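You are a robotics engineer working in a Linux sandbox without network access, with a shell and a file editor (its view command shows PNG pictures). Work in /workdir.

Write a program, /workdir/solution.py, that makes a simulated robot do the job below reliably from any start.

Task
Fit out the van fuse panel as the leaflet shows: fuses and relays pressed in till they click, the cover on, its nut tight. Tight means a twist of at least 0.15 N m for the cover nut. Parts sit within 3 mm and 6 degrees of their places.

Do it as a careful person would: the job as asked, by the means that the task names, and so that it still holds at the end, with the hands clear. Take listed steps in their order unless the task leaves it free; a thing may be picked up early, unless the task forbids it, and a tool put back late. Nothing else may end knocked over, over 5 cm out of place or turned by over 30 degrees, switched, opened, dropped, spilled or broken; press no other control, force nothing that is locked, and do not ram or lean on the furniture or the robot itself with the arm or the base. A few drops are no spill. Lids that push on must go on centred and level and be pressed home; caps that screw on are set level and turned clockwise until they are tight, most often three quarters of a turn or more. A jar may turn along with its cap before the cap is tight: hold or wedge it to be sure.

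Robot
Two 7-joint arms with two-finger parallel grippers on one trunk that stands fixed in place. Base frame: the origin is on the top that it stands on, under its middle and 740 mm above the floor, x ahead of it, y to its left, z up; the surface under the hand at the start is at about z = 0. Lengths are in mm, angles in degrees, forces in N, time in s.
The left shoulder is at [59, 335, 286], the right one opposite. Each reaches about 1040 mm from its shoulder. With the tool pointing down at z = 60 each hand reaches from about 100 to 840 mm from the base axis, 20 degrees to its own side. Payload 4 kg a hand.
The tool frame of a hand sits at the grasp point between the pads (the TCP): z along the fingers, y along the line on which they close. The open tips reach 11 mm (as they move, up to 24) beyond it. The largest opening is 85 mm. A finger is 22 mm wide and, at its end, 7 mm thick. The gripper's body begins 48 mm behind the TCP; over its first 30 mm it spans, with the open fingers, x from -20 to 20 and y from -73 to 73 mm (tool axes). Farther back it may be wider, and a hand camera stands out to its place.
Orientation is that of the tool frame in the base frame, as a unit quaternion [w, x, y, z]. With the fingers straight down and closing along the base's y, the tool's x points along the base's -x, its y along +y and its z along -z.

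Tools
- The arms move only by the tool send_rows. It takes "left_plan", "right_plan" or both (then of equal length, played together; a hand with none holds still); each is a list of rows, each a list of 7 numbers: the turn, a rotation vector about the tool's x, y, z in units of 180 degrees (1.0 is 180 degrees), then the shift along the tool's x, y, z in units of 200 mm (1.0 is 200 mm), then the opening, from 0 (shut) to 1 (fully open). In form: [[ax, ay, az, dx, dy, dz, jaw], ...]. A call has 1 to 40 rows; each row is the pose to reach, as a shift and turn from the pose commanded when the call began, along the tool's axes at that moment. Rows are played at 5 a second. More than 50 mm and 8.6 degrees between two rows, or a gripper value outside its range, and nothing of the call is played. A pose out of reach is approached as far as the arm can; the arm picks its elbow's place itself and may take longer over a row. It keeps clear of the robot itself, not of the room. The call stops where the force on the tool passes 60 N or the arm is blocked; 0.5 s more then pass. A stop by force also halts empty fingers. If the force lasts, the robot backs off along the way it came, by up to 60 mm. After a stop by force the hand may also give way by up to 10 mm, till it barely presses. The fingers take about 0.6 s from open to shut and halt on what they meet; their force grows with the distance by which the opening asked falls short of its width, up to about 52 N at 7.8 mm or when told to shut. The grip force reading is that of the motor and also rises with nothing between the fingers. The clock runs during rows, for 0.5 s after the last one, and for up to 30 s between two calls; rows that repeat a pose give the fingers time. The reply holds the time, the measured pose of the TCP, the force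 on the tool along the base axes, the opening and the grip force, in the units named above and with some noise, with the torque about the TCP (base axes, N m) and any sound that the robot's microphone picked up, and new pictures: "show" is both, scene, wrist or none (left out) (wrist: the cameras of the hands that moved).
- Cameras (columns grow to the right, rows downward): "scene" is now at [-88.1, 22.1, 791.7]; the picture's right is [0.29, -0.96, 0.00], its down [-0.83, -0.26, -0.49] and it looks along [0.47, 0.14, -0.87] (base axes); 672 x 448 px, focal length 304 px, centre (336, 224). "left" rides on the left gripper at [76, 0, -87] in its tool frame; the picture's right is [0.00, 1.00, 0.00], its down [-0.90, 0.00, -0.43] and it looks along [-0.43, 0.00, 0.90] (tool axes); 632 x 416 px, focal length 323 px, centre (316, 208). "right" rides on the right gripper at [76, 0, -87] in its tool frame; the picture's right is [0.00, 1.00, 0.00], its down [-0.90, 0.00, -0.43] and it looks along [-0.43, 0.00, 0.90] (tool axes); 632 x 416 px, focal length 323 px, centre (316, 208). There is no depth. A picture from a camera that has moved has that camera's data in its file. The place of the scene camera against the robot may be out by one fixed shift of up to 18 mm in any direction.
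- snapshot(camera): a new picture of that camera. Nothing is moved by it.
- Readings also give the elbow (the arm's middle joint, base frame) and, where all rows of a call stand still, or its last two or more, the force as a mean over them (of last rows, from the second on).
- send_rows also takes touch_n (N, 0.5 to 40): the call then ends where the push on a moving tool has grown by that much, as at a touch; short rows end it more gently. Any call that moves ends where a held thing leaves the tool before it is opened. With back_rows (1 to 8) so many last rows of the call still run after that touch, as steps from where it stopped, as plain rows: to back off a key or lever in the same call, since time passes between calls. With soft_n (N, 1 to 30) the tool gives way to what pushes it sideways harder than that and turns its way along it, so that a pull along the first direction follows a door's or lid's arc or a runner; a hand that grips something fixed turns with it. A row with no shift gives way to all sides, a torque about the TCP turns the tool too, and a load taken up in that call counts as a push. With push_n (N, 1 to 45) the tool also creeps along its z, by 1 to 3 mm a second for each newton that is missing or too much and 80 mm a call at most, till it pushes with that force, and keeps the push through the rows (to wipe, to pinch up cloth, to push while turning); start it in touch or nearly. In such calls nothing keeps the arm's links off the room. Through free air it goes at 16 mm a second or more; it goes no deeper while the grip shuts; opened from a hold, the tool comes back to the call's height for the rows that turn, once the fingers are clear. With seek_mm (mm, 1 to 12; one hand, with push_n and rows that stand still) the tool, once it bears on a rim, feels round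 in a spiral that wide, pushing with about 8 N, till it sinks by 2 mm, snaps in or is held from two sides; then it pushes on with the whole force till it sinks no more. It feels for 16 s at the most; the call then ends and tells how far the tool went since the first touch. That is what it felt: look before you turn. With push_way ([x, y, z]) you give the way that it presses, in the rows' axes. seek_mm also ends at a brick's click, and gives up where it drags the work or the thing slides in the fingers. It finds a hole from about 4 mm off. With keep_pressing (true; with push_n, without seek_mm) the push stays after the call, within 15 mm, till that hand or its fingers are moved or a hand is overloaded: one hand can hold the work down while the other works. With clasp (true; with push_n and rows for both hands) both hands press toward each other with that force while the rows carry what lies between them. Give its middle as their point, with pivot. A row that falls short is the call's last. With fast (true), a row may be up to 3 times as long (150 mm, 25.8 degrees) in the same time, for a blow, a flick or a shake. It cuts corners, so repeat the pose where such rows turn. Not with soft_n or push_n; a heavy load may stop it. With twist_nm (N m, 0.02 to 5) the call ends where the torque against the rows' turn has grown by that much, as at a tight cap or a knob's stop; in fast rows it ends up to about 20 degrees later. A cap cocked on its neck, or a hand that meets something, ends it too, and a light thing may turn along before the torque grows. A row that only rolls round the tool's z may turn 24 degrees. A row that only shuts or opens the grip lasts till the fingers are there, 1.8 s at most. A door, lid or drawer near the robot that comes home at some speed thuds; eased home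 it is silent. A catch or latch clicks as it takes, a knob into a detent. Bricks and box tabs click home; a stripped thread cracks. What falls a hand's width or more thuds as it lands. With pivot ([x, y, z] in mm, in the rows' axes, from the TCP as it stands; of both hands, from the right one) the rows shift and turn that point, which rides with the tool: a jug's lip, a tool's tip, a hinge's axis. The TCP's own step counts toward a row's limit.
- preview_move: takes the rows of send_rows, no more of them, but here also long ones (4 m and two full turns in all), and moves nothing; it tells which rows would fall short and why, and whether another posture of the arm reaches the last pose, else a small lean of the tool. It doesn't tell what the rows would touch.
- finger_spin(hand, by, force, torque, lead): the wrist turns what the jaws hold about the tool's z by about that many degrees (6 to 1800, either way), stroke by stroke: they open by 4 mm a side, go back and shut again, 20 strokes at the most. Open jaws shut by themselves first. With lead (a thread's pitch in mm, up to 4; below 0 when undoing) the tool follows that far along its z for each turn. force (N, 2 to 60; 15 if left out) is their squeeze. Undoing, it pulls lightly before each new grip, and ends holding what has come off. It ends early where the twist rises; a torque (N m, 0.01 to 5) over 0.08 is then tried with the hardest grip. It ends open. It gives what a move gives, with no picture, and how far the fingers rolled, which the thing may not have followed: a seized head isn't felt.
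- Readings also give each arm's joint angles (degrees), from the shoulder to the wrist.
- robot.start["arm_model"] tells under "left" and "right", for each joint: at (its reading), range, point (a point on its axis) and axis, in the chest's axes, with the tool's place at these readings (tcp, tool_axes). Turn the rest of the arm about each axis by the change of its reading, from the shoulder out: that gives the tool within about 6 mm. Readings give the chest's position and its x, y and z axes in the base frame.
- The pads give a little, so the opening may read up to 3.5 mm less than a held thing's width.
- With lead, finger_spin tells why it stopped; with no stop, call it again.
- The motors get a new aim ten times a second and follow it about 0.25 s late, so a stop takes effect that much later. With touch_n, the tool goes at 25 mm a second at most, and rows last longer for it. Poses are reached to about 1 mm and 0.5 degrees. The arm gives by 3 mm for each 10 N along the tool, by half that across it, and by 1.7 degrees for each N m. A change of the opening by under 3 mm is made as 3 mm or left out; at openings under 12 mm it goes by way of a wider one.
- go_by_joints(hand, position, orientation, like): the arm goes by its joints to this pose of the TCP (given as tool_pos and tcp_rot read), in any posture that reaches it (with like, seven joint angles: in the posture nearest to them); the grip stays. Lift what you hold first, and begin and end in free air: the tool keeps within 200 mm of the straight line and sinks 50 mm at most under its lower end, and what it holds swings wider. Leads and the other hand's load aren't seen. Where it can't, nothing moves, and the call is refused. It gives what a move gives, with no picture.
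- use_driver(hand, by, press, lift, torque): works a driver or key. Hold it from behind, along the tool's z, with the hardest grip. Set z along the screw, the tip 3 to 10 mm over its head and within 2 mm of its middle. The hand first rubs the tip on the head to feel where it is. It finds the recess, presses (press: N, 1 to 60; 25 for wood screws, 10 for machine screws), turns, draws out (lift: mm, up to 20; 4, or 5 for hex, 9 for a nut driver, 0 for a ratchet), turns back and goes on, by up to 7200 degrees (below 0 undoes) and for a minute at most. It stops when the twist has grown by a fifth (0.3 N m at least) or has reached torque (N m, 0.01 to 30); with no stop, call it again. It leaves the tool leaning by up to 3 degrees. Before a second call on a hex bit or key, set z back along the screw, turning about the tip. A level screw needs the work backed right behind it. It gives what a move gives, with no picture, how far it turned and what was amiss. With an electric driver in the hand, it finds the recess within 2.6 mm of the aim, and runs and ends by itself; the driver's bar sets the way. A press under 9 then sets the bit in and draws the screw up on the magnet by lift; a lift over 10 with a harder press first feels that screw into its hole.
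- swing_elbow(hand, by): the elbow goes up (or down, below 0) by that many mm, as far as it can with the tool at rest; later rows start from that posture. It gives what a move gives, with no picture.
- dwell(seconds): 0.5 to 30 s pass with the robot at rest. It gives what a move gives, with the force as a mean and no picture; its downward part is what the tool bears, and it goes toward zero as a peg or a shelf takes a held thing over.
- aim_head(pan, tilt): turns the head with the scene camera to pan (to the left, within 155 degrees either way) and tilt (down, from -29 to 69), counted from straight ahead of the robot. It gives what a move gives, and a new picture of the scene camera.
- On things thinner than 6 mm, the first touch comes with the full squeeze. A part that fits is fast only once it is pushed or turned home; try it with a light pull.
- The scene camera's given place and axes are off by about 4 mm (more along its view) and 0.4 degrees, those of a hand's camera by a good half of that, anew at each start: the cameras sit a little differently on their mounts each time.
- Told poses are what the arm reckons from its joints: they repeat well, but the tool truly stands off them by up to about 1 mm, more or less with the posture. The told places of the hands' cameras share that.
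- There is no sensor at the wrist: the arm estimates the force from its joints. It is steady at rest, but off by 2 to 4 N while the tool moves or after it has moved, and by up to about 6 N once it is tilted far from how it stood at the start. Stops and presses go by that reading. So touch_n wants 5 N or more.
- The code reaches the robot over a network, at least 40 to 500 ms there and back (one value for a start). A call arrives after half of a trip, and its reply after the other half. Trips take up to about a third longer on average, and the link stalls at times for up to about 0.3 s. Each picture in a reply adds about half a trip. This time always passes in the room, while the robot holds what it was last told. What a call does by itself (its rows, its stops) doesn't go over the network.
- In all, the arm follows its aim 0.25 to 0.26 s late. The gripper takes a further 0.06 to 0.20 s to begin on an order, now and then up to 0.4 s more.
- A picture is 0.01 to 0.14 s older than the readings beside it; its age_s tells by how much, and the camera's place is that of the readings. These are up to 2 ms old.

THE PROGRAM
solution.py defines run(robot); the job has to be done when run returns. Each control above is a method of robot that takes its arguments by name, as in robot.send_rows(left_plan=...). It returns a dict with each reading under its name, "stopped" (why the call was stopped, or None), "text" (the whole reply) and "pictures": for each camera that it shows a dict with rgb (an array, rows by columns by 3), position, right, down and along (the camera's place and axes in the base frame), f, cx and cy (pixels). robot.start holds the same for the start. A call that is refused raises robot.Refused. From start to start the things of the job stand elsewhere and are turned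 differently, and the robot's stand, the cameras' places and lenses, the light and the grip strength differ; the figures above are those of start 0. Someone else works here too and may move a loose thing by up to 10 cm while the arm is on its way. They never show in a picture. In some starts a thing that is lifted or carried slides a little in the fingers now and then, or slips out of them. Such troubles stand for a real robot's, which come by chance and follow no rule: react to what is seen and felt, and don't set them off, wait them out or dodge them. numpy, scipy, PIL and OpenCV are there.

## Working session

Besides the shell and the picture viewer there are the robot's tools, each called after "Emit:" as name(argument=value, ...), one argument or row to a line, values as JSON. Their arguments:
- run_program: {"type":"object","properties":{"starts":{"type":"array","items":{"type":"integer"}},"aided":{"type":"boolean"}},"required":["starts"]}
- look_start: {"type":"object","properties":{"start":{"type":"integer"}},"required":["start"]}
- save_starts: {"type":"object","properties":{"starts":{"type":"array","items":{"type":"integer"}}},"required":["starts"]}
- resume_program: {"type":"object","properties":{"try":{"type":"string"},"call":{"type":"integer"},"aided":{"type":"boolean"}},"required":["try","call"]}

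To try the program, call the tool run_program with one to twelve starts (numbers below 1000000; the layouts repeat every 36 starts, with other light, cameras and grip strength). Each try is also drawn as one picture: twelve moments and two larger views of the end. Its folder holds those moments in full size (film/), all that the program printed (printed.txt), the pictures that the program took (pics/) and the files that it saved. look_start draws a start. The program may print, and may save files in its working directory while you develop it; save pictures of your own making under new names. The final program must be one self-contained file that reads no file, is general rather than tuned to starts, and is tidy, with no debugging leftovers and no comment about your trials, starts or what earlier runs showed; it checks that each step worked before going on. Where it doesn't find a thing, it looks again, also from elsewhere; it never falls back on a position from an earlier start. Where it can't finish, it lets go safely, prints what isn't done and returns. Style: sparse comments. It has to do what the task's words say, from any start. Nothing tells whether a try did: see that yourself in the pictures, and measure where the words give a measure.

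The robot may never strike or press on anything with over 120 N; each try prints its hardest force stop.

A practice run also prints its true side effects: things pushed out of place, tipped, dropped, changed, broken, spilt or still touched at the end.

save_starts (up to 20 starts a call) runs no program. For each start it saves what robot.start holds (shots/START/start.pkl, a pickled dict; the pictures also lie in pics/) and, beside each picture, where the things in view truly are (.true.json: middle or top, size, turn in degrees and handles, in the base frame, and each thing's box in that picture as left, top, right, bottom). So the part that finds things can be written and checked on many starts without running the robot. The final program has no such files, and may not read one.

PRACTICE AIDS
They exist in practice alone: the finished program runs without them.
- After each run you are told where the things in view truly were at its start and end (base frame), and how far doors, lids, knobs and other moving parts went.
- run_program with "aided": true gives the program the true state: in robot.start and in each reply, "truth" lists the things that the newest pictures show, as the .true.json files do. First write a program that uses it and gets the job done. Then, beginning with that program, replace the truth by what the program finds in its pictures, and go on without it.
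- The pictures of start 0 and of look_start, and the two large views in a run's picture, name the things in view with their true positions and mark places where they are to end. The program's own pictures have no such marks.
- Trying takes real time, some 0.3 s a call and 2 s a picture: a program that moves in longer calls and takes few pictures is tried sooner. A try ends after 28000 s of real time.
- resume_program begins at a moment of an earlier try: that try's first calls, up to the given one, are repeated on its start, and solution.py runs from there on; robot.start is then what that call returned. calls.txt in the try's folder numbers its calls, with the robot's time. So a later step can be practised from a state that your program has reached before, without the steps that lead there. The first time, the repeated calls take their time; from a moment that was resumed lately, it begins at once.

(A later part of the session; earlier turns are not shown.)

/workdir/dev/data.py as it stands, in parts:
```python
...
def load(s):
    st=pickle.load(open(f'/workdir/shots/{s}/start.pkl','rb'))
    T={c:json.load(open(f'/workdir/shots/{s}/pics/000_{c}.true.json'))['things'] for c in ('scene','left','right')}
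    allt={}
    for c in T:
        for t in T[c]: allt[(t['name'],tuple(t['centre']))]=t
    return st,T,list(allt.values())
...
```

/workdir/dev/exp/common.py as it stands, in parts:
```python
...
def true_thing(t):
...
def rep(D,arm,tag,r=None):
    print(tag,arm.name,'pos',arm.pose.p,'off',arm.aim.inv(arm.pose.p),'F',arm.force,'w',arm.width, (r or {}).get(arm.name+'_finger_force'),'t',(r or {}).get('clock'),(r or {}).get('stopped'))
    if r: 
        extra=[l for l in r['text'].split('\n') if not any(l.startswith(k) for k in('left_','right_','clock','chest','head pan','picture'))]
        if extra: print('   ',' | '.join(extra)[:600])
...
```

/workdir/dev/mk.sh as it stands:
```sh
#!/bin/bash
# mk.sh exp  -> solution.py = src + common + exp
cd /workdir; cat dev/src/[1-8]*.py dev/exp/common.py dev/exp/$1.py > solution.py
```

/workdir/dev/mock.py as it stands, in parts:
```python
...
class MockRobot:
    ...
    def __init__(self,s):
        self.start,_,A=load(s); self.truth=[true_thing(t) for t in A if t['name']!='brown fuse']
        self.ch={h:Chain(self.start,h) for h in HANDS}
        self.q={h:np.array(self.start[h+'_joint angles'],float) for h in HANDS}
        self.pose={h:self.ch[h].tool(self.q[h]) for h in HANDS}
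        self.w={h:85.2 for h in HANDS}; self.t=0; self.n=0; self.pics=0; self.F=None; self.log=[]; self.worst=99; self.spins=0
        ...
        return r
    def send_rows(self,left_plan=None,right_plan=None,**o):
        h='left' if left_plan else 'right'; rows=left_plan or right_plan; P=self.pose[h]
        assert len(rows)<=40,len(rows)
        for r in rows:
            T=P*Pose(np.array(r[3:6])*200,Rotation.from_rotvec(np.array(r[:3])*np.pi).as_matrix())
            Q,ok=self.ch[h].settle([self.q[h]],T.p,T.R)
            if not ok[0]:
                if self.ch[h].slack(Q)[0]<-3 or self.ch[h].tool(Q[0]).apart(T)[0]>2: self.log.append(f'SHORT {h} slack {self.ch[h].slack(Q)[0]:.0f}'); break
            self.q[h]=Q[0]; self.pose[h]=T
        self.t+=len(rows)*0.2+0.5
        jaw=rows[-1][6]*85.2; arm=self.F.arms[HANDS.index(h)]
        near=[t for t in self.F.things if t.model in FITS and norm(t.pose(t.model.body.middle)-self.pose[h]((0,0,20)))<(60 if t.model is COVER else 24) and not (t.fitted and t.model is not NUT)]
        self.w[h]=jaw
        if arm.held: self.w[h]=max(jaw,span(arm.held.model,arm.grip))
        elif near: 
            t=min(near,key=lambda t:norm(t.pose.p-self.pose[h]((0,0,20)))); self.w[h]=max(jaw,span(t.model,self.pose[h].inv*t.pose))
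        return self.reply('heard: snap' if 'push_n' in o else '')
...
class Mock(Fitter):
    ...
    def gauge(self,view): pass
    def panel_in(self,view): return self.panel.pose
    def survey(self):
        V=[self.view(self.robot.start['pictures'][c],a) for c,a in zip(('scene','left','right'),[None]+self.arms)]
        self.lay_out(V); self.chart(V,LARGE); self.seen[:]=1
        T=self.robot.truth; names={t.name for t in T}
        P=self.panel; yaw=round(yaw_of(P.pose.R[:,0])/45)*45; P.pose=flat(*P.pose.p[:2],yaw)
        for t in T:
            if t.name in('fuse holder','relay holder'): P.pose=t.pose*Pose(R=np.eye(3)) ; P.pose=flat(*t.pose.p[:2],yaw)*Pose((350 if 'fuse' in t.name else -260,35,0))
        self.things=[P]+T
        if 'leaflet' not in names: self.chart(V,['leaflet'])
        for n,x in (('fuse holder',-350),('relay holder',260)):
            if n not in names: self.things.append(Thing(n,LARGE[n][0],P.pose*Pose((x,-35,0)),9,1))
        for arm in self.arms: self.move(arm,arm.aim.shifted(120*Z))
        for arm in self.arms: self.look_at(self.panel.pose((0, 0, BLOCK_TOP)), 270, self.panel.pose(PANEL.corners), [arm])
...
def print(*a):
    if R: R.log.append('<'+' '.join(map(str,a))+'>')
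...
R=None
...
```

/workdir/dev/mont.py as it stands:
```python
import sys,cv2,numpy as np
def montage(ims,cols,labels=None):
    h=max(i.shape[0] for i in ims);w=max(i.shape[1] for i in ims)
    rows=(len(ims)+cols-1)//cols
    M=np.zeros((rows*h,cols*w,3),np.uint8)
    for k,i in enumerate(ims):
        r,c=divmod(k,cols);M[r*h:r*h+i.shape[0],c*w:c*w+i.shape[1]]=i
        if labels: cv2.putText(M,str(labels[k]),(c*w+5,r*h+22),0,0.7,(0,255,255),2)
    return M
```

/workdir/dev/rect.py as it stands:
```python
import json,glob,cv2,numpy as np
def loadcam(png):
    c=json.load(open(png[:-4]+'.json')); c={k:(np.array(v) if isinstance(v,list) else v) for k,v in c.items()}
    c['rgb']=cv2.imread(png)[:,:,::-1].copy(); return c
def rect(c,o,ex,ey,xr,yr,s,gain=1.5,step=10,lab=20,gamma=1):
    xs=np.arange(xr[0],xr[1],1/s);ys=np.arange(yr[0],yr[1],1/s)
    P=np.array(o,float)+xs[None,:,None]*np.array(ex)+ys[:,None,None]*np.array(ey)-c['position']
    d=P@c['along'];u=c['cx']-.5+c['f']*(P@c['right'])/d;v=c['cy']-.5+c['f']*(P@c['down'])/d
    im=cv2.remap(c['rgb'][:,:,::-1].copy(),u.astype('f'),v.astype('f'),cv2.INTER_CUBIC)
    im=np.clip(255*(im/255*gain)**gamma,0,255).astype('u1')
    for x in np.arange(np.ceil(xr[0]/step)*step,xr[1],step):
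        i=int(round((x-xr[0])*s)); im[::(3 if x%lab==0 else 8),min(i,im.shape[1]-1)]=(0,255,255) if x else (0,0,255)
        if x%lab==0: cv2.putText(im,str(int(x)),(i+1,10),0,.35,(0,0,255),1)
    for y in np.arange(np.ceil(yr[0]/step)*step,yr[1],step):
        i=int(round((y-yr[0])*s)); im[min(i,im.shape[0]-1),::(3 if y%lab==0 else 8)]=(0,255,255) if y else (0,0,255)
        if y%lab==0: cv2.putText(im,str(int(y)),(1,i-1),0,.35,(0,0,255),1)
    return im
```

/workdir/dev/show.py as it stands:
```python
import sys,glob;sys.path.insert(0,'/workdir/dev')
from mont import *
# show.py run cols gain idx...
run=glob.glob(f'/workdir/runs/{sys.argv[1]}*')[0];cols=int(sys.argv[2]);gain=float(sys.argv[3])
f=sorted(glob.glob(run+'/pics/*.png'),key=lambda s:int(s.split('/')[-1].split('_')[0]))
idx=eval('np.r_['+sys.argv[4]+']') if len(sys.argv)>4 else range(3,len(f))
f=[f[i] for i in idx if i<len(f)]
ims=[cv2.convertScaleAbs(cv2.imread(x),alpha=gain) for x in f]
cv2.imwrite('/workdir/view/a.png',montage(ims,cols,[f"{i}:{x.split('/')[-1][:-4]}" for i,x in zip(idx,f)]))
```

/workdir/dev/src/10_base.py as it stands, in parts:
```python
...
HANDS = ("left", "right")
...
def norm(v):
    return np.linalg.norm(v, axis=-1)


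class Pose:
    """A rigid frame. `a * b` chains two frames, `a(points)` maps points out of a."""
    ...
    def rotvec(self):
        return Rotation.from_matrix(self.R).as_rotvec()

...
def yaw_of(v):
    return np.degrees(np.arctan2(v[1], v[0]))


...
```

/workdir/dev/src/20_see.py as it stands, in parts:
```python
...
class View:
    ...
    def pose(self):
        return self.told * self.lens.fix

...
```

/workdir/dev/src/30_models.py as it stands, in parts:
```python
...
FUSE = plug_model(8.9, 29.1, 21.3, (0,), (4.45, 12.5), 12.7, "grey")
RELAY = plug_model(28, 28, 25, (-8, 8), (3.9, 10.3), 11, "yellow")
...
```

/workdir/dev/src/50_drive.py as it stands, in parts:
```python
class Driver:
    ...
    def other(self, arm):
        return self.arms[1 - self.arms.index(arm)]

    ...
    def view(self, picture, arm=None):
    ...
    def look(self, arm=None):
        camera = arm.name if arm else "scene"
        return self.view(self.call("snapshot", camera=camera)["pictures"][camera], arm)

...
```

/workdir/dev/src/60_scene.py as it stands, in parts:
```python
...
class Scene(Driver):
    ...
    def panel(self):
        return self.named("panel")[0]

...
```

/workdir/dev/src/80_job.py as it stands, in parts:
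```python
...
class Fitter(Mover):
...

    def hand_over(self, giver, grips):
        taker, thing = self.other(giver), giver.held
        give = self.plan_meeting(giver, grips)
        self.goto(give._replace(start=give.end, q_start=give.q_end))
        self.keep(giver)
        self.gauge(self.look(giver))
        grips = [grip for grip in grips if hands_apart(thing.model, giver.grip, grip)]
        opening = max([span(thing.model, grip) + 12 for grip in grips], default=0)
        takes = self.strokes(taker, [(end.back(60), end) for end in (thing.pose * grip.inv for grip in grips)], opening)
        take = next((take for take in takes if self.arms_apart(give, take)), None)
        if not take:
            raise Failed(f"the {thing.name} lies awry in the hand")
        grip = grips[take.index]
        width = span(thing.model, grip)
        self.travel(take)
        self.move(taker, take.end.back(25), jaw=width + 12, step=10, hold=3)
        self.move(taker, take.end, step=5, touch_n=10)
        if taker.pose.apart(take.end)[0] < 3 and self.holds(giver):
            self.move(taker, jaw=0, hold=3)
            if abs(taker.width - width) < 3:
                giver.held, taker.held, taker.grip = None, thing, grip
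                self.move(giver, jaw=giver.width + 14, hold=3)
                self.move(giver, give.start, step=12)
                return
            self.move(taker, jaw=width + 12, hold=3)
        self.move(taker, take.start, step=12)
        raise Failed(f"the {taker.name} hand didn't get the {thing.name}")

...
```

```bash
cd /workdir/dev; export OMP_NUM_THREADS=1 OPENBLAS_NUM_THREADS=1
cat > exp/d1.py <<'EOF'

import time as _time
_Fitter=Fitter
def _yawerr(a,b,sym): return (yaw_of(a)-yaw_of(b)+sym/2)%sym-sym/2
class Fitter(_Fitter):
    clock=0; ncall=0; truth=[]
    def call(self,control,**a):
        r=super().call(control,**a); self.clock=r.get('clock',self.clock); self.ncall+=1
        if r.get('truth') is not None and r.get('pictures'): self.truth=r['truth']
        extra=[l for l in r.get('text','').split('\n') if not any(l.startswith(k) for k in('left_','right_','clock','chest','head pan','picture')) and l.strip()]
        if r.get('stopped') or (extra and control!='snapshot') or 'push_n' in a:
            h=a.get('hand') or ('left' if 'left_plan' in a else 'right'); arm=self.arms[HANDS.index(h)]
            self.say('   .',control,h,{k:v for k,v in a.items() if k.endswith(('_n','_mm'))},'p',arm.pose.p,'F',arm.force,'w',arm.width,'|',' | '.join(extra)[:300])
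        return r
    def say(self,*a): print(f'[{self.ncall} {self.clock:.0f}s]',*a)
    def err(self,t):
        T=[true_thing(x) for x in self.truth if x['name']!='brown fuse']
        T=[x for x in T if x.name==t.name]
        if not T: return 'no truth'
        x=min(T,key=lambda x:norm(x.pose.p-t.pose.p))
        ax=2 if t.model in(FUSE,RELAY) and abs(x.pose.R[2,2])<0.7 else 0
        return f'd {t.pose.p-x.pose.p} yaw {_yawerr(t.pose.R[:,ax],x.pose.R[:,ax],360 if ax==2 else 180):.1f}'
    def listing(self):
        for t in self.things:
            if not t.fitted: self.say('      ',t.name,t.pose.p,f'up {t.pose.R[2].round(1)} sharp {t.sharp:.2f} fit {t.fit:.2f}',self.err(t))
    def survey(self):
        self.truth=self.robot.start.get('truth',[])
        t=_time.process_time(); super().survey(); self.truth=self.robot.start.get('truth',[])
        self.say('survey cpu',_time.process_time()-t,'panel',self.panel.pose.p,yaw_of(self.panel.pose.R[:,0]))
        for l in [self.head]+[a.lens for a in self.arms]: self.say('   fix',l.fix.p,np.degrees(l.fix.rotvec))
        self.listing()
    def fit(self,name,slot):
        self.say('=== FIT',name,slot); super().fit(name,slot)
    def grasp(self,plan,thing):
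        self.say('grasp',thing.name,plan.arm.name,f'cost {plan.cost:.0f} tilt {np.degrees(np.arccos(-plan.end.R[2,2].clip(-1,1))):.0f} open {plan.index:.0f} sharp {thing.sharp:.2f} fit {thing.fit:.2f} up {thing.pose.R[2].round(1)}',thing.pose.p,self.err(thing))
        super().grasp(plan,thing); self.say('   width',plan.arm.width)
    def gauge(self,view):
        g=view.arm.grip; super().gauge(view); h=view.arm.grip
        self.say('gauge',view.arm.name,'moved',h.p-g.p,np.degrees(Pose(R=h.R@g.R.T).rotvec),'w',view.arm.width,'| vs truth',self.err(view.arm.held))
    def panel_in(self,view):
        p=super().panel_in(view); d=self.panel.pose.inv*p
        self.say('panel_in',d.p,np.degrees(d.rotvec[2]).round(2)); return p
    def hand_over(self,giver,grips):
        self.say('hand_over',giver.name); super().hand_over(giver,grips); self.say('   width',self.other(giver).width)
    def insert(self,stroke,seek):
        self.say('insert',stroke.arm.name); super().insert(stroke,seek); self.say('   done')
    def put_down(self,arm): self.say('PUT_DOWN',arm.name); super().put_down(arm)
    def lose(self,arm): self.say('LOSE',arm.name); super().lose(arm); self.listing()
    def park(self,arm,avoid): self.say('park',arm.name); super().park(arm,avoid)
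    def look_at(self,point,*a,**k): self.say('look_at',np.array(point)); return super().look_at(point,*a,**k)
    def tighten(self): self.say('tighten'); super().tighten()
EOF
./mk.sh d1; cd /workdir; python3 -c "import solution"; cd dev; (nohup nice python3 mock.py 'range(36)' > /tmp/mock1.txt 2>&1 &)
```

```text
(no output)
```

Emit:
run_program(
  starts=[3],
  aided=true,
)

```text
start 3: the program ran to its end; ended at 625 s after 274 calls; force stops 0; side effects: none; picture: runs/018_start3/film.png
truly, at the start (base frame, mm): fuse cover middle [336.0, -214.0, 18.0], turned 110.0 degrees; green fuse middle [293.0, 184.0, 5.0], turned -173.0 degrees; yellow fuse middle [69.0, -61.0, 5.0], turned 3.0 degrees; orange fuse middle [407.0, 178.0, 5.0], turned 135.0 degrees; red fuse middle [326.0, 27.0, 5.0], turned 119.0 degrees; blue fuse middle [392.0, 24.0, 5.0], turned -134.0 degrees; plug-in relay middle [221.0, -321.0, 14.0], turned -167.0 degrees; cover nut middle [227.0, 182.0, 7.0], turned -46.0 degrees; leaflet middle [581.0, -92.0, 133.0], turned -97.0 degrees; brown fuse middle [160.0, 300.0, 20.0], turned -90.0 degrees; relay holder middle [160.0, -310.0, 8.0], turned -90.0 degrees; fuse holder middle [160.0, 300.0, 8.0], turned -90.0 degrees
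truly, at the end (base frame, mm): fuse cover middle [336.0, -214.0, 18.0], turned 110.0 degrees; green fuse middle [346.0, 116.0, 5.0], turned -60.0 degrees; yellow fuse middle [195.0, 22.0, 34.0], turned 90.0 degrees; orange fuse middle [407.0, 178.0, 5.0], turned 135.0 degrees; red fuse middle [326.0, 27.0, 5.0], turned 119.0 degrees; blue fuse middle [392.0, 24.0, 5.0], turned -134.0 degrees; plug-in relay middle [144.0, -396.0, 14.0], turned 36.0 degrees; plug-in relay middle [221.0, -321.0, 14.0], turned -167.0 degrees; cover nut middle [227.0, 182.0, 7.0], turned -46.0 degrees; leaflet middle [581.0, -92.0, 133.0], turned -97.0 degrees; relay holder middle [160.0, -310.0, 8.0], turned -90.0 degrees; brown fuse middle [160.0, 300.0, 20.0], turned -90.0 degrees; fuse holder middle [160.0, 300.0, 8.0], turned -90.0 degrees
] PUT_DOWN right
[253 584s]    . send_rows right {} p [401.  -96.2  52.6] F [0.8 0.5 0.1] w 33.7 | right joints allow a turn about the tool's z of: [210.0, -150.0]
[254 587s]    . send_rows right {'touch_n': 8} p [ 410.5 -102.1   30.6] F [1.2 0.3 0.3] w 33.7 | right joints allow a turn about the tool's z of: [200.0, -150.0]
[255 588s]    . send_rows right {} p [ 410.5 -102.    30.6] F [1.1 0.2 0.4] w 47.6 | right joints allow a turn about the tool's z of: [200.0, -150.0]
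[256 591s]    . send_rows right {} p [379.7 -82.9 102.2] F [ 2.5  1.5 -0.8] w 47.6 | right joints allow a turn about the tool's z of: [270.0, -150.0]
[258 593s] grasp green fuse right cost 43 tilt 15 open 48 sharp 1.55 fit 0.81 up [1. 0. 0.] [ 420.18 -103.39    4.45] d [-3.46  0.41  0.  ] yaw 0.2
[259 595s]    . send_rows right {} p [402.4 -98.7  69.8] F [1.6 0.7 0.8] w 47.6 | right joints allow a turn about the tool's z of: [270.0, -140.0]
[260 598s]    . send_rows right {'touch_n': 10} p [ 412.1 -105.3   26. ] F [0.5 0.6 1. ] w 47.6 | right joints allow a turn about the tool's z of: [270.0, -140.0]
[261 600s]    . send_rows right {} p [ 412.3 -105.4   27.2] F [1.5 0.9 2.9] w 33.7 | right joints allow a turn about the tool's z of: [270.0, -140.0]
[262 602s]    . send_rows right {} p [395.1 -93.5 104.2] F [ 1.8  0.1 -1.7] w 33.7 | right joints allow a turn about the tool's z of: [270.0, -140.0]
[262 602s]    width 33.7
[262 602s] hand_over right
[264 605s] gauge right moved [-1.22 -0.   -0.71] [  0.   -21.42   0.  ] w 33.7 | vs truth d [  4.25   3.05 146.74] yaw -71.9
the green fuse lies awry in the hand; trying again
the green fuse couldn't be fitted
[264 605s] park left
[265 607s] PUT_DOWN right
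[268 613s]    . send_rows right {} p [319.8 100.9  46.7] F [0.6 0.6 2.2] w 33.7 | right joints allow a turn about the tool's z of: [240.0, -140.0]
[269 616s]    . send_rows right {'touch_n': 8} p [332.9 109.1  27.5] F [0.7 0.3 3.3] w 33.7 | right joints allow a turn about the tool's z of: [250.0, -250.0]
[270 618s]    . send_rows right {} p [332.8 109.1  27.5] F [0.4 0.8 2.3] w 47.9 | right joints allow a turn about the tool's z of: [250.0, -250.0]
[271 620s]    . send_rows right {} p [291.3  84.8  91.6] F [ 1.9  1.1 -0.2] w 47.9 | right joints allow a turn about the tool's z of: [230.0, -130.0]
[271 620s] park right
Not done: green fuse at -48 mm, yellow fuse at -24 mm, orange fuse at 24 mm, red fuse at 48 mm, blue fuse at 72 mm, relay at -112 mm, relay at 112 mm, cover, nut, tightening the nut
```

```bash
cd /workdir; sed -i 's/ | right joints allow.*\]$//; s/ | left joints allow.*\]$//' runs/018_start3/printed.txt; grep -v "send_rows.*{} " runs/018_start3/printed.txt | cut -c1-260 | head -120; cat /tmp/mock1.txt | cut -c1-600
```

```text
[5 4s] look_at [187.11 -44.54  34.  ]
[7 12s] look_at [187.11 -44.54  34.  ]
[7 12s] park left
[10 21s] survey cpu 8.094793253 panel [193.42 -49.7    0.16] -90.20250872594966
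[10 21s]    fix [ 0.23 -8.13  4.6 ] [ 0.03  0.04 -0.04]
[10 21s]    fix [ 0.54 -0.02  4.43] [-0.02 -0.07  0.47]
[10 21s]    fix [-0.01  2.11 -2.53] [0.35 0.13 0.1 ]
[10 21s]        panel [193.42 -49.7    0.16] up [ 0. -0.  1.] sharp 0.39 fit 0.85 no truth
[10 21s]        relay holder [ 158.77 -325.74    0.  ] up [0. 0. 1.] sharp 0.19 fit 0.79 d [ -1.23 -15.74   0.  ] yaw -4.7
[10 21s]        cover [ 335.24 -213.07    0.  ] up [0. 0. 1.] sharp 0.00 fit 0.56 d [-0.76  0.93  0.  ] yaw -1.6
[10 21s]        fuse holder [162.22 305.01   0.  ] up [0. 0. 1.] sharp 0.21 fit 0.63 d [2.22 5.01 0.  ] yaw -0.2
[10 21s]        leaflet [587.64 -94.21   0.  ] up [0. 0. 1.] sharp 0.41 fit 0.83 d [ 6.64 -2.21  0.  ] yaw 3.3
[10 21s]        red fuse [334.87  25.65   4.45] up [1. 0. 0.] sharp 0.81 fit 0.71 d [5.8 4.2 0. ] yaw -0.3
[10 21s]        blue fuse [403.06  32.69   4.45] up [1. 0. 0.] sharp 0.71 fit 0.66 d [6.65 4.12 0.  ] yaw -1.5
[10 21s]        relay [ 229.71 -319.6    14.  ] up [1. 0. 0.] sharp 0.68 fit 0.57 d [3.35 0.16 0.  ] yaw 5.1
[10 21s]        green fuse [298.02 186.1    4.45] up [1. 0. 0.] sharp 0.58 fit 0.87 d [-1.29  1.32  0.  ] yaw 0.2
[10 21s]        orange fuse [411.8  174.38   4.45] up [1. 0. 0.] sharp 0.57 fit 0.83 d [0.31 0.87 0.  ] yaw 2.4
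[10 21s]        nut [227.62 183.08   7.  ] up [0. 0. 1.] sharp 0.38 fit 0.88 d [0.62 1.08 0.  ] yaw 70.2
[10 21s]        yellow fuse [ 62.74 -60.97   4.45] up [1. 0. 0.] sharp 0.33 fit 0.77 d [0.08 0.36 0.  ] yaw 2.5
[10 21s] === FIT yellow fuse -72
[10 21s] park right
[15 39s] grasp yellow fuse left cost 52 tilt 30 open 48 sharp 0.33 fit 0.77 up [1. 0. 0.] [ 62.74 -60.97   4.45] d [0.08 0.36 0.  ] yaw 2.5
[17 45s]    . send_rows left {'touch_n': 10} p [ 69.4 -67.7  26.6] F [-0.6 -0.5 -0.3] w 48.5
[19 49s]    width 33.7
[19 49s] hand_over left
[21 55s] gauge left moved [ 2.71 -0.   -4.66] [ 0.    3.09 -0.  ] w 33.7 | vs truth d [ -1.57  -6.76 150.93] yaw -81.2
[25 64s]    . send_rows right {'touch_n': 10} p [ 254.9 -131.1  157.5] F [-0.6 -0.7  1.6] w 40.8
[28 70s]    width 29.2
[28 70s] insert right
[28 70s] park left
[33 81s] gauge right moved [-11.24  -0.     2.88] [ 0.  23.5 -0. ] w 29.2 | vs truth d [-0.01  8.93 -0.82] yaw 0.6
[33 81s] panel_in [ 1.71 -1.22 -0.  ] 0.08
the yellow fuse lies awry in the hand; trying again
[33 81s] insert right
[35 90s] gauge right moved [-3.68  0.    7.34] [ 0.   32.14 -0.  ] w 29.2 | vs truth d [ -0.53 -11.18  -3.94] yaw 0.9
[35 90s] panel_in [ 0.7   0.47 -0.  ] -0.1
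the yellow fuse lies awry in the hand; trying again
[35 90s] hand_over right
[37 96s] gauge right moved [-3.55  0.    4.61] [ 0.   -5.42  0.  ] w 29.2 | vs truth d [-8.4  15.58 -5.18] yaw 1.1
the yellow fuse lies awry in the hand; trying again
[37 96s] PUT_DOWN right
[37 96s] park left
[42 108s]    . send_rows right {'touch_n': 8} p [400.2 -68.6  48.8] F [0.3 1.1 0.4] w 29.2
[48 120s] grasp yellow fuse right cost 30 tilt 0 open 43 sharp 1.57 fit 0.79 up [1. 0. 0.] [407.61 -69.43   4.45] d [0.61 4.63 0.  ] yaw -1.5
[50 126s]    . send_rows right {'touch_n': 10} p [407.4 -69.1  25.3] F [1.  1.7 0.6] w 43.5
[52 130s]    width 28.7
[52 130s] hand_over right
[54 135s] gauge right moved [-4.31  0.    1.87] [ -0.   -30.08  -0.  ] w 28.7 | vs truth d [  0.05   6.64 146.97] yaw 0.0
the yellow fuse lies awry in the hand; trying again
[54 135s] PUT_DOWN right
[58 144s]    . send_rows right {'touch_n': 8} p [ 419.5 -132.    28. ] F [ 0.8  0.6 -0.6] w 28.7
[62 151s] grasp yellow fuse right cost 31 tilt 0 open 48 sharp 1.56 fit 0.82 up [1. 0. 0.] [ 423.32 -145.65    4.45] d [3.65 2.01 0.  ] yaw -2.5
[64 156s]    . send_rows right {'touch_n': 10} p [ 423.6 -152.2   24.5] F [1.3 1.1 0.2] w 47.6
[66 160s]    width 33.7
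[66 160s] hand_over right
[68 163s] gauge right moved [ 1.61  0.   -4.99] [ 0.    2.44 -0.  ] w 33.7 | vs truth d [  1.98  -4.09 149.86] yaw 1.1
[71 171s]    . send_rows left {'touch_n': 10} p [437.8 128.3 168.9] F [-1.9  1.8 -0.7] w 41.1
[74 176s]    width 29.2
[74 176s] insert left
[77 182s] gauge left moved [ 5.2   0.   -1.24] [-0.   -0.96  0.  ] w 29.2 | vs truth d [ 0.08 -1.35  2.36] yaw 1.8
[77 182s] panel_in [ 1.38  0.15 -0.  ] 0.06
[79 187s]    . send_rows left {'touch_n': 7} p [194.3  26.7  77.3] F [-0.8  0.8 -0.4] w 29.2 | left joints allow a turn about the tool's z of: [230.0, -260.0] | stopped in row 8 (left hand): the force on the tool changed by as much as was asked; the commanded 
[80 192s]    . send_rows left {'seek_mm': 4.0, 'push_n': 40} p [194.3  26.1  63.4] F [-0.4 -0.4 -0.4] w 28.7 | left joints allow a turn about the tool's z of: [230.0, -260.0] | the left tool went since the first touch: [0.1, -0.6, -13.7] | heard: snap | stoppe
[83 197s]    done
[83 197s] === FIT green fuse -48
[83 197s] park left
[87 206s] grasp green fuse right cost 30 tilt 0 open 48 sharp 1.57 fit 0.83 up [1. 0. 0.] [295.98 189.21   4.45] d [-3.32  4.44  0.  ] yaw 0.4
[89 211s]    . send_rows right {'touch_n': 10} p [289.7 188.9  24.5] F [1.4 0.6 1. ] w 47.3
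[91 216s]    width 33.7
[91 216s] hand_over right
[93 219s] gauge right moved [-3.15  0.    3.09] [-0.   -4.04 -0.  ] w 33.7 | vs truth d [ -7.06   4.14 143.25] yaw -0.0
[96 227s]    . send_rows left {'touch_n': 10} p [252.6 136.  149.5] F [ 1.1  8.1 -1.8] w 40.8
the left hand didn't get the green fuse; trying again
[97 229s] hand_over right
[99 230s] gauge right moved [ 0.32 -0.   -0.41] [-0.   0.4 -0. ] w 33.7 | vs truth d [ -6.8    4.3  146.35] yaw 0.9
[102 237s]    . send_rows left {'touch_n': 10} p [255.  134.7 152.4] F [-0.2  8.  -1.8] w 40.8
the left hand didn't get the green fuse; trying again
[105 247s] hand_over right
[107 248s] gauge right moved [-0.18  0.    0.21] [ 0.   -0.34  0.  ] w 33.7 | vs truth d [ -6.15   4.1  145.93] yaw 0.9
[112 262s]    . send_rows left {'touch_n': 10} p [255.  134.5 151.8] F [ 1.   7.9 -1.8] w 41.7
the left hand didn't get the green fuse; trying again
[115 272s] PUT_DOWN right
[119 279s]    . send_rows right {'touch_n': 8} p [414.5 -63.2  29.3] F [ 0.7 -0.1  0.7] w 33.7
[123 284s] grasp green fuse right cost 31 tilt 0 open 48 sharp 1.57 fit 0.82 up [1. 0. 0.] [419.47 -63.71   4.45] d [-4.24  2.51  0.  ] yaw -0.0
[125 289s]    . send_rows right {'touch_n': 10} p [414.1 -65.9  24.6] F [0.7 0.6 0.7] w 47.6
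[127 293s]    width 33.7
[127 293s] hand_over right
the green fuse isn't seen in the hand; trying again
[129 299s] hand_over right
[131 303s] gauge right moved [ 0.98  0.   -0.17] [ 0.   23.92  0.  ] w 33.7 | vs truth d [-2.86  3.08 -1.3 ] yaw -27.1
[135 312s]    . send_rows left {'touch_n': 10} p [441.3 122.7 172.5] F [-1.9  2.  -0.2] w 41.1
[138 317s]    width 29.9
[138 317s] insert left
[141 323s] gauge left moved [-3.29 -0.    7.85] [  0.   -17.89   0.  ] w 29.9 | vs truth d [-0.11 -3.39 -7.12] yaw -24.5
[141 323s] panel_in [0.15 1.55 0.  ] 0.0
send_rows was refused: the rows must be a list of 1 to 40 entries; trying again
[142 327s] insert left
[142 327s] park right
[145 334s] gauge left moved [-2.69 -0.    7.05] [-0. -1.  0.] w 29.9 | vs truth d [ -0.58  -2.98 -15.18] yaw -25.3
[145 334s] panel_in [-0.18  1.77  0.  ] 0.01
[147 339s]    . send_rows left {'touch_n': 7} p [195.9  -9.5  82. ] F [-1.4 -0.6  2.1] w 29.9
[148 342s]    . send_rows left {'push_n': 40} p [195.1 -14.7  66.1] F [-0.7 -5.6 39.8] w 8.8
[149 344s]    . send_rows left {'push_n': 40} p [195.1 -14.9  65.8] F [-1.  -5.6 39.3] w 8.8
[150 347s]    . send_rows left {'push_n': 40} p [195.3 -15.5  64.7] F [-0.9 -5.5 39.4] w 8.8
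the green fuse didn't go home; trying again
[151 351s] PUT_DOWN left
[157 370s]    . send_rows left {'touch_n': 8} p [368.1 136.3  36.5] F [-0.7  2.  -1. ] w 8.8
[163 379s] grasp green fuse left cost 31 tilt 0 open 48 sharp 1.64 fit 0.84 up [1. 0. 0.] [365.08 142.86   4.45] d [-2.24 11.07  0.  ] yaw 179.1
[165 384s]    . send_rows left {'touch_n': 10} p [366.4 136.4  24.4] F [-0.4  0.5 -0.4] w 47.6
[167 388s]    width 33.7
[167 388s] hand_over left
[169 395s] gauge left moved [-0.07 -0.   -1.7 ] [0.   4.45 0.  ] w 33.7 | vs truth d [  3.52  -9.64 147.23] yaw 179.8
[172 402s]    . send_rows right {'touch_n': 10} p [ 349.3 -127.1  166. ] F [ 0.2 -0.1  2.1] w 41.7
[175 407s]    width 29.6
[175 407s] insert right
[175 407s] park left
[181 418s] gauge right moved [ 0.48 -0.    1.87] [ -0.   -25.13   0.  ] w 29.6 | vs truth d [ 0.48 -0.97 -1.45] yaw -4.1
[181 418s] panel_in [ 0.23  0.54 -0.  ] 0.03
the green fuse lies awry in the hand; trying again
[181 418s] insert right
0 cpu 21s sim 416s calls 228 pics 31 p | yel L30/t0/w14 m150 iR24 p | gre L30/t0/w14 m150 p iR23 p | yel R41/t15/w14 m150 iL40 | ora L30/t0/w14 m150 p iR17 p | red L30/t0/w14 m150 p iR22 p | blu L30/t0/w14 m150 iR13 p | rel R30/t0/w14 m150 iL15 | rel R30/t0/w14 m150 iL65 | cov L0/t0/w14 iL43 | nut L0/t0/w14 iL34 p p p
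1 cpu 15s sim 381s calls 204 pics 28 p | yel R30/t0/w14 m150 iL19 p | gre L40/t15/w14 m150 iR41 p | yel STUCK(hidden) | ora R30/t0/w14 m150 iL21 p | red p R30/t0/w14 m150 iL20 p | blu p R30/t0/w14 m150 iL23 | rel p L40/t15/w14 m150 iR12 | rel R55/t30/w14 m150 iL24 p | cov L0/t0/w14 iL12 | nut R44/t30/w14 iR13 p p p p
2 cpu 21s sim 406s calls 223 pics 31 p | yel L30/t0/w14 m150 iR24 p | gre L30/t0/w14 m150 p iR19 p | yel L30/t0/w14 m150 p iR20 p | ora R40/t15/w14 m150 iL41 | red L30/t0/w14 m150 p iR16 p | blu L30/t0/w14 m150 p iR15 p | rel R40/t15/w14 m150 iL17 | rel R51/t30/w14 m150 iL65 p | cov L0/t0/w14 iL46 | nut L0/t0/w14 iL30 p p p
3 cpu 12s sim 333s calls 180 pics 25 p | yel p L51/t30/w14 m150 iR21 p | gre R30/t0/w14 m150 iL13 p | yel STUCK(hidden) | ora L30/t0/w14 m150 iR32 | red p R30/t0/w14 m150 iL17 p | blu L30/t0/w14 m150 iR50 p | rel p L34/t0/w14 m150 iR16 p | rel STUCK(hidden) | cov p L0/t0/w14 iL11 | nut p R0/t0/w14 iR12 p p
4 cpu 61s sim 277s calls 153 pics 23 p | yel R36/t0/w14 m150 iL16 | gre L30/t0/w14 m150 iR37 p | yel L30/t0/w14 m150 p <the right arm can't get out of the way; trying again> m150 p <the right arm can't get out of the way; trying again> m150 p <the right arm can't get out of the way; trying again> PUT p <the right arm can't get out of the way; trying again> PUT p <the right arm can't get out of the way; trying again> PUT p <the right arm can't get out of the way; trying again> PUT p <the right arm can't get out of the way; trying again> PUT p <the right arm can't get out of the way; trying agai
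5 cpu 14s sim 404s calls 220 pics 31 p p | yel p L30/t0/w14 m150 iR18 p | gre R40/t15/w14 m150 iL16 p | yel L51/t30/w14 m150 iR17 p | ora p L34/t0/w14 m150 iR16 p | red p R30/t0/w14 m150 iL14 | blu R30/t0/w14 m150 iL18 | rel L30/t0/w14 m150 iR16 p | rel R51/t30/w14 m150 iL29 p | cov L0/t0/w14 iL10 | nut R0/t0/w14 iR9 p p p p
6 cpu 16s sim 411s calls 227 pics 31 p | yel L30/t0/w14 m150 iR41 | gre p R30/t0/w14 m150 iL20 | yel L50/t15/w14 m150 iR53 | ora R30/t0/w14 m150 p iL24 | red p R30/t0/w14 m150 iL22 p | blu p R30/t0/w14 m150 iL19 p | rel R36/t0/w14 m150 p iL16 p | rel R38/t0/w14 m150 p iL24 p | cov L0/t0/w14 iL3 | nut L0/t0/w14 iL13 p p
7 cpu 16s sim 412s calls 229 pics 31 p p | yel p L30/t0/w14 m150 iR13 p | gre p L40/t15/w14 m150 iR13 p | yel R30/t0/w14 m150 iL12 p | ora L30/t0/w14 m150 iR14 p | red R30/t0/w14 m150 iL14 | blu L30/t0/w14 m150 p iR17 | rel R30/t0/w14 m150 iL14 p | rel p R30/t0/w14 m150 iL31 p | cov L0/t0/w14 iL7 | nut R0/t0/w14 iR9 p p p
8 cpu 18s sim 435s calls 238 pics 31 SHORT left slack -6 p | yel R30/t0/w14 m150 iL20 p | gre L30/t0/w14 m150 iR49 p | yel p L30/t0/w14 m150 iR74 | ora R30/t0/w14 m150 iL21 | red R40/t15/w14 m150 p iL22 p | blu R119/t15/w14 m150 iL15 p | rel L45/t15/w14 m150 iR37 | rel R70/t30/w14 m150 p iL22 p | cov L0/t0/w14 iL4 | nut L0/t0/w14 iL8 p p
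9 cpu 22s sim 400s calls 218 pics 31 p | yel R30/t0/w14 m150 iL27 | gre L30/t0/w14 m150 iR30 | yel L30/t0/w14 m150 p iR24 p | ora L30/t0/w14 m150 p iR23 p | red p R40/t15/w14 m150 iL56 p | blu L46/t0/w14 m150 iR14 | rel R30/t0/w14 m150 iL8 | rel R30/t0/w14 m150 iL56 | cov R0/t0/w14 iR15 p | nut R0/t0/w14 iR4 p p
10 cpu 16s sim 414s calls 224 pics 31 p | yel R30/t0/w14 m150 iL17 | gre L32/t0/w14 m150 p iR27 | yel R31/t0/w14 m150 iL15 | ora p R30/t0/w14 m150 iL20 p | red p R52/t30/w14 m150 iL26 | blu p R30/t0/w14 m150 iL22 p | rel L40/t15/w14 m150 iR18 | rel R51/t30/w14 m150 iL24 | cov p R0/t0/w14 iR42 | nut R0/t0/w14 iR41 p p p
11 cpu 14s sim 391s calls 206 pics 28 SHORT left slack -4 p p | yel R35/t0/w14 m150 iL16 p | gre R30/t0/w14 m150 iL21 | yel p R30/t0/w14 m150 iL21 | ora p R30/t0/w14 m150 iL24 p | red p R30/t0/w14 m150 iL29 p | blu p R30/t0/w14 m150 iL27 p | rel p L48/t15/w14 m150 iR41 p | rel STUCK(hidden) | cov R10/t15/w14 iR59 | nut L0/t0/w14 iL9 p p p
12 cpu 306s sim 104s calls 64 pics 4 p | yel p <the right arm can't get out of the way; trying again> p <the right arm can't get out of the way; trying again> p <the right arm can't get out of the way; trying again> p <the right arm can't get out of the way; trying again> p <the right arm can't get out of the way; trying again> p <the right arm can't get out of the way; trying again> p <the right arm can't get out of the way; trying again> p <the right arm can't get out of the way; trying again> p <the right arm can't get out of the way; trying again> p <the right arm can't get out of the way;
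13 cpu 29s sim 425s calls 229 pics 31 p | yel p L30/t0/w14 m150 iR33 p | gre L40/t15/w14 m150 p iR20 p | yel L30/t0/w14 m150 p iR19 p | ora L30/t0/w14 m150 p iR18 p | red L30/t0/w14 m150 p iR15 | blu L30/t0/w14 m150 p iR22 p | rel R30/t0/w14 m150 iL9 | rel R61/t30/w14 m150 iL64 | cov p L0/t0/w14 iL39 | nut L0/t0/w14 iL35 p p p
14 cpu 27s sim 414s calls 227 pics 31 p | yel p L30/t0/w14 m150 iR28 p | gre L30/t0/w14 m150 p iR19 p | yel p L40/t15/w14 m150 iR19 p | ora L38/t0/w14 m150 p iR20 p | red R40/t15/w14 m150 iL52 | blu L30/t0/w14 m150 iR24 | rel R30/t0/w14 m150 p iL8 | rel R51/t30/w14 m150 iL55 | cov p L0/t0/w14 iL36 | nut L0/t0/w14 iL37 p p p
```

```bash
cd /workdir; ls runs/018_start3 runs/018_start3/pics | head -120 | tr '\n' ' '; python3 dev/show.py 018 3 1.3 8:17
```

```text
runs/018_start3: calls.txt film film.png pics printed.txt solution.py  runs/018_start3/pics: 000_left.json 000_left.png 000_right.json 000_right.png 000_scene.json 000_scene.png 003_scene.json 003_scene.png 004_left.json 004_left.png 005_right.json 005_right.png 008_left.json 008_left.png 012_right.json 012_right.png 019_left.json 019_left.png 028_left.json 028_left.png 044_right.json 044_right.png 047_right.json 047_right.png 050_right.json 050_right.png 054_right.json 054_right.png 062_right.json 062_right.png 064_right.json 064_right.png 072_right.json 072_right.png 075_right.json 075_right.png 082_right.json 082_right.png 089_right.json 089_right.png 100_left.json 100_left.png 112_right.json 112_right.png 119_right.json 119_right.png 126_right.json 126_right.png 136_right.json 136_right.png 147_right.json 147_right.png 154_right.json 154_right.png 161_right.json 161_right.png 163_right.json 163_right.png 174_left.json 174_left.png 179_left.json 179_left.png 191_left.json 191_left.png 197_left.json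 197_left.png 199_left.json 199_left.png 206_left.json 206_left.png 219_right.json 219_right.png 222_right.json 222_right.png 233_right.json 233_right.png 239_right.json 239_right.png 243_right.json 243_right.png 250_right.json 250_right.png 253_right.json 253_right.png 256_right.json 256_right.png 258_right.json 258_right.png 264_right.json 264_right.png 271_right.json 271_right.png 274_right.json 274_right.png 282_right.json 282_right.png 293_right.json 293_right.png 297_right.json 297_right.png 304_right.json 304_right.png 310_right.json 310_right.png 313_right.json 313_right.png 
```

View /workdir/view/a.png

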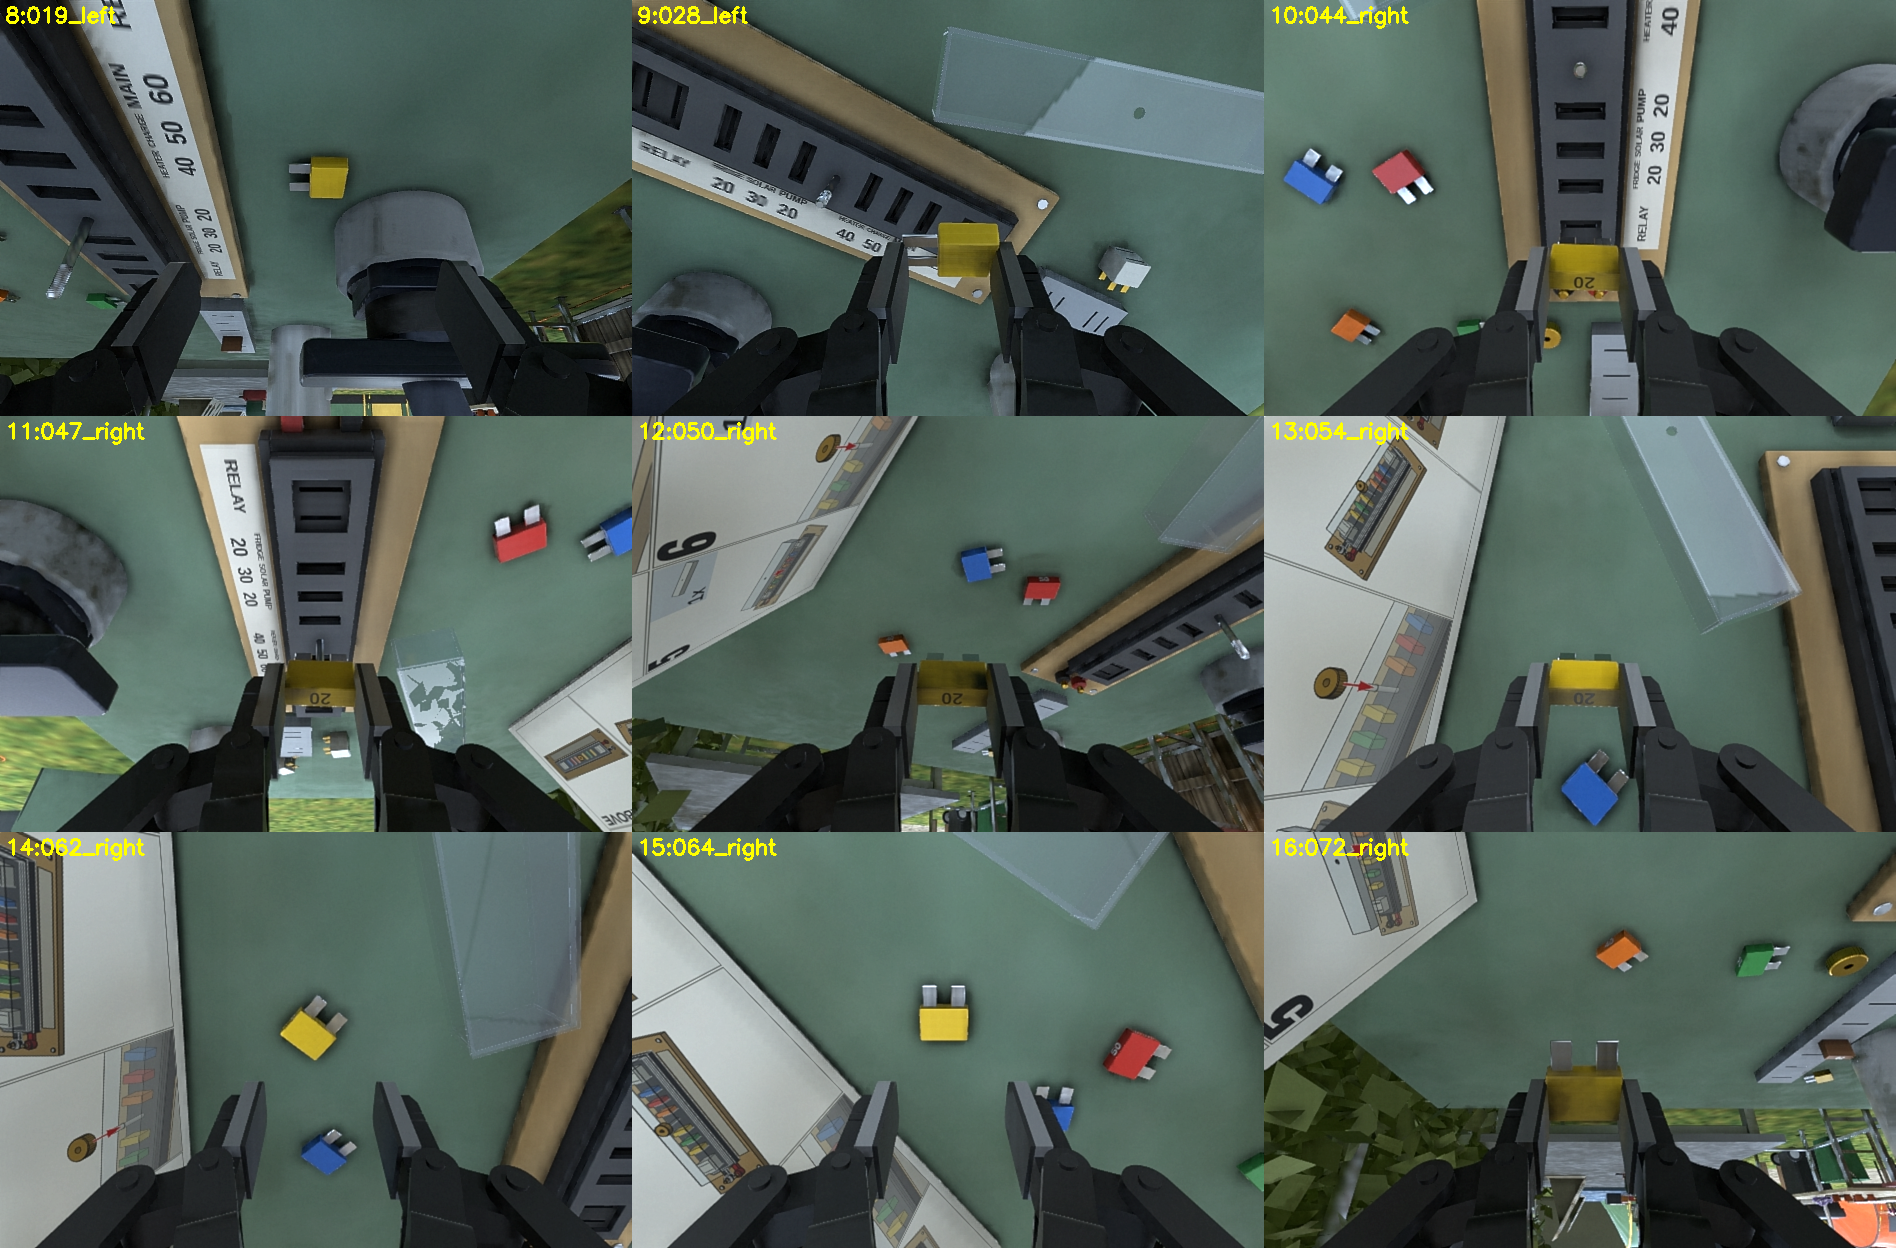

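```bash
cd /workdir; cat runs/018_start3/pics/012_right.json; echo; head -20 runs/018_start3/calls.txt | cut -c1-200; cd dev; python3 -c "
import pickle
from data import *
for f in ('fix3.pkl','fix3b.pkl'):
    try: print(pickle.load(open(f,'rb')))
    except Exception as e: print(e)
"; cat dl.py; grep -n "fix3" *.py exp/*.py | head; cat /tmp/mock1.txt | tail -n +16 | cut -c1-500
```

```text
{"position": [39.2, -45.5, 259.6], "right": [0.0021, 1.0, 0.0037], "down": [0.7223, -0.0041, 0.6916], "along": [0.6916, 0.0013, -0.7223], "f": 323.1, "cx": 316.0, "cy": 208.0, "age_s": 0.099}
1 1.9 s send_rows
2 3.7 s send_rows
3 3.9 s snapshot
4 4.1 s snapshot
5 4.3 s snapshot
6 12.2 s go_by_joints
7 12.4 s snapshot
8 17.7 s go_by_joints
9 21.1 s go_by_joints
10 21.2 s snapshot
11 29.3 s go_by_joints
12 32.6 s go_by_joints
13 35.7 s go_by_joints
14 38.9 s go_by_joints
15 39.0 s snapshot
16 41.7 s send_rows
17 44.6 s send_rows
18 46.2 s send_rows
19 48.8 s send_rows
20 54.9 s go_by_joints
(array([-0.14, -0.61,  6.51]), array([[ 1., -0., -0.],
       [ 0.,  1.,  0.],
       [ 0., -0.,  1.]]))
(array([-0.38, -0.57,  6.38]), array([[ 1., -0., -0.],
       [ 0.,  1.,  0.],
       [ 0., -0.,  1.]]))
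import glob,json,pickle,sys,os
sys.path.insert(0,'/workdir/dev')
from mont import montage
from rect import loadcam,rect
for _f in sorted(glob.glob('/workdir/dev/src/*.py')): exec(compile(open(_f).read(),_f,'exec'))
np.set_printoptions(precision=2,suppress=True,linewidth=200)
def draw(view,items,s=2,gain=1.5,crop=None,col=(0,0,255)):
    im=cv2.resize(np.clip(view.rgb[:,:,::-1]*gain,0,255).astype('u1'),None,fx=s,fy=s,interpolation=cv2.INTER_CUBIC)
    al=[]
    for shape,pose in items:
        seen,_=shape.visible(pose.inv(view.pose.p)); P=pose(shape.points[seen]);
        uv=(view.project(P)+.5)*s-.5; al.append(uv)
        for u,v in uv:
            if 0<=u<im.shape[1]-1 and 0<=v<im.shape[0]-1: im[int(round(v)),int(round(u))]=col; im[int(round(v))+0,int(round(u))+(s>2)]=col
    if crop:
        c=np.vstack(al).mean(0).astype(int) if len(np.vstack(al)) else (0,0)
        im=cv2.getRectSubPix(im,(crop,crop),(float(c[0]),float(c[1])))
    return im
m1.py:10:p,R=pickle.load(open('fix3.pkl','rb'));lens.fix=Pose(p,R)
m1.py:41:#((lens.fix.p,lens.fix.R),open('/workdir/dev/fix3.pkl','wb'))
m1.py:43:pickle.dump((lens.fix.p,lens.fix.R),open('/workdir/dev/fix3b.pkl','wb'))
m2.py:3:p,R=pickle.load(open('/workdir/dev/fix3b.pkl','rb'));LL=Lens();LL.fix=Pose(p,R);LR=Lens();LR.fix=Pose([0,0,6.4])
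15 cpu 26s sim 423s calls 229 pics 31 p | yel L40/t15/w14 m150 p iR23 p | gre L30/t0/w14 m150 p iR19 p | yel L40/t15/w14 m150 p iR17 p | ora L30/t0/w14 m150 p iR21 p | red R30/t0/w14 m150 iL57 | blu L30/t0/w14 m150 p iR22 p | rel R34/t0/w14 m150 iL8 | rel R51/t30/w14 m150 iL58 | cov p L0/t0/w14 iL38 | nut p R3/t0/w14 iR4 p p
16 cpu 17s sim 410s calls 219 pics 31 SHORT left slack -11 p | yel R30/t0/w14 m150 iL20 p | gre p R30/t0/w14 m150 iL16 p | yel L30/t0/w14 m150 iR57 | ora R30/t0/w14 m150 p iL24 | red p R30/t0/w14 m150 iL23 | blu p R40/t15/w14 m150 iL23 p | rel R42/t15/w14 m150 p iL17 p | rel R65/t30/w14 m150 iL22 p | cov L0/t0/w14 iL15 | nut p L21/t30/w14 iL6 p p
17 cpu 20s sim 431s calls 235 pics 31 SHORT left slack -8 p p | yel L30/t0/w14 m150 p iR57 p | gre R30/t0/w14 m150 iL14 | yel L30/t0/w14 m150 iR100 | ora p R30/t0/w14 m150 iL25 p | red p R30/t0/w14 m150 iL22 p | blu p R30/t0/w14 m150 iL18 p | rel L40/t15/w14 m150 iR18 | rel R93/t45/w14 m150 p iL20 | cov p L10/t15/w14 iL17 | nut p R10/t15/w14 iR18 p p p
```

```bash
cd /workdir; python3 dev/show.py 018 2 1.3 3:8
```

```text
(no output)
```

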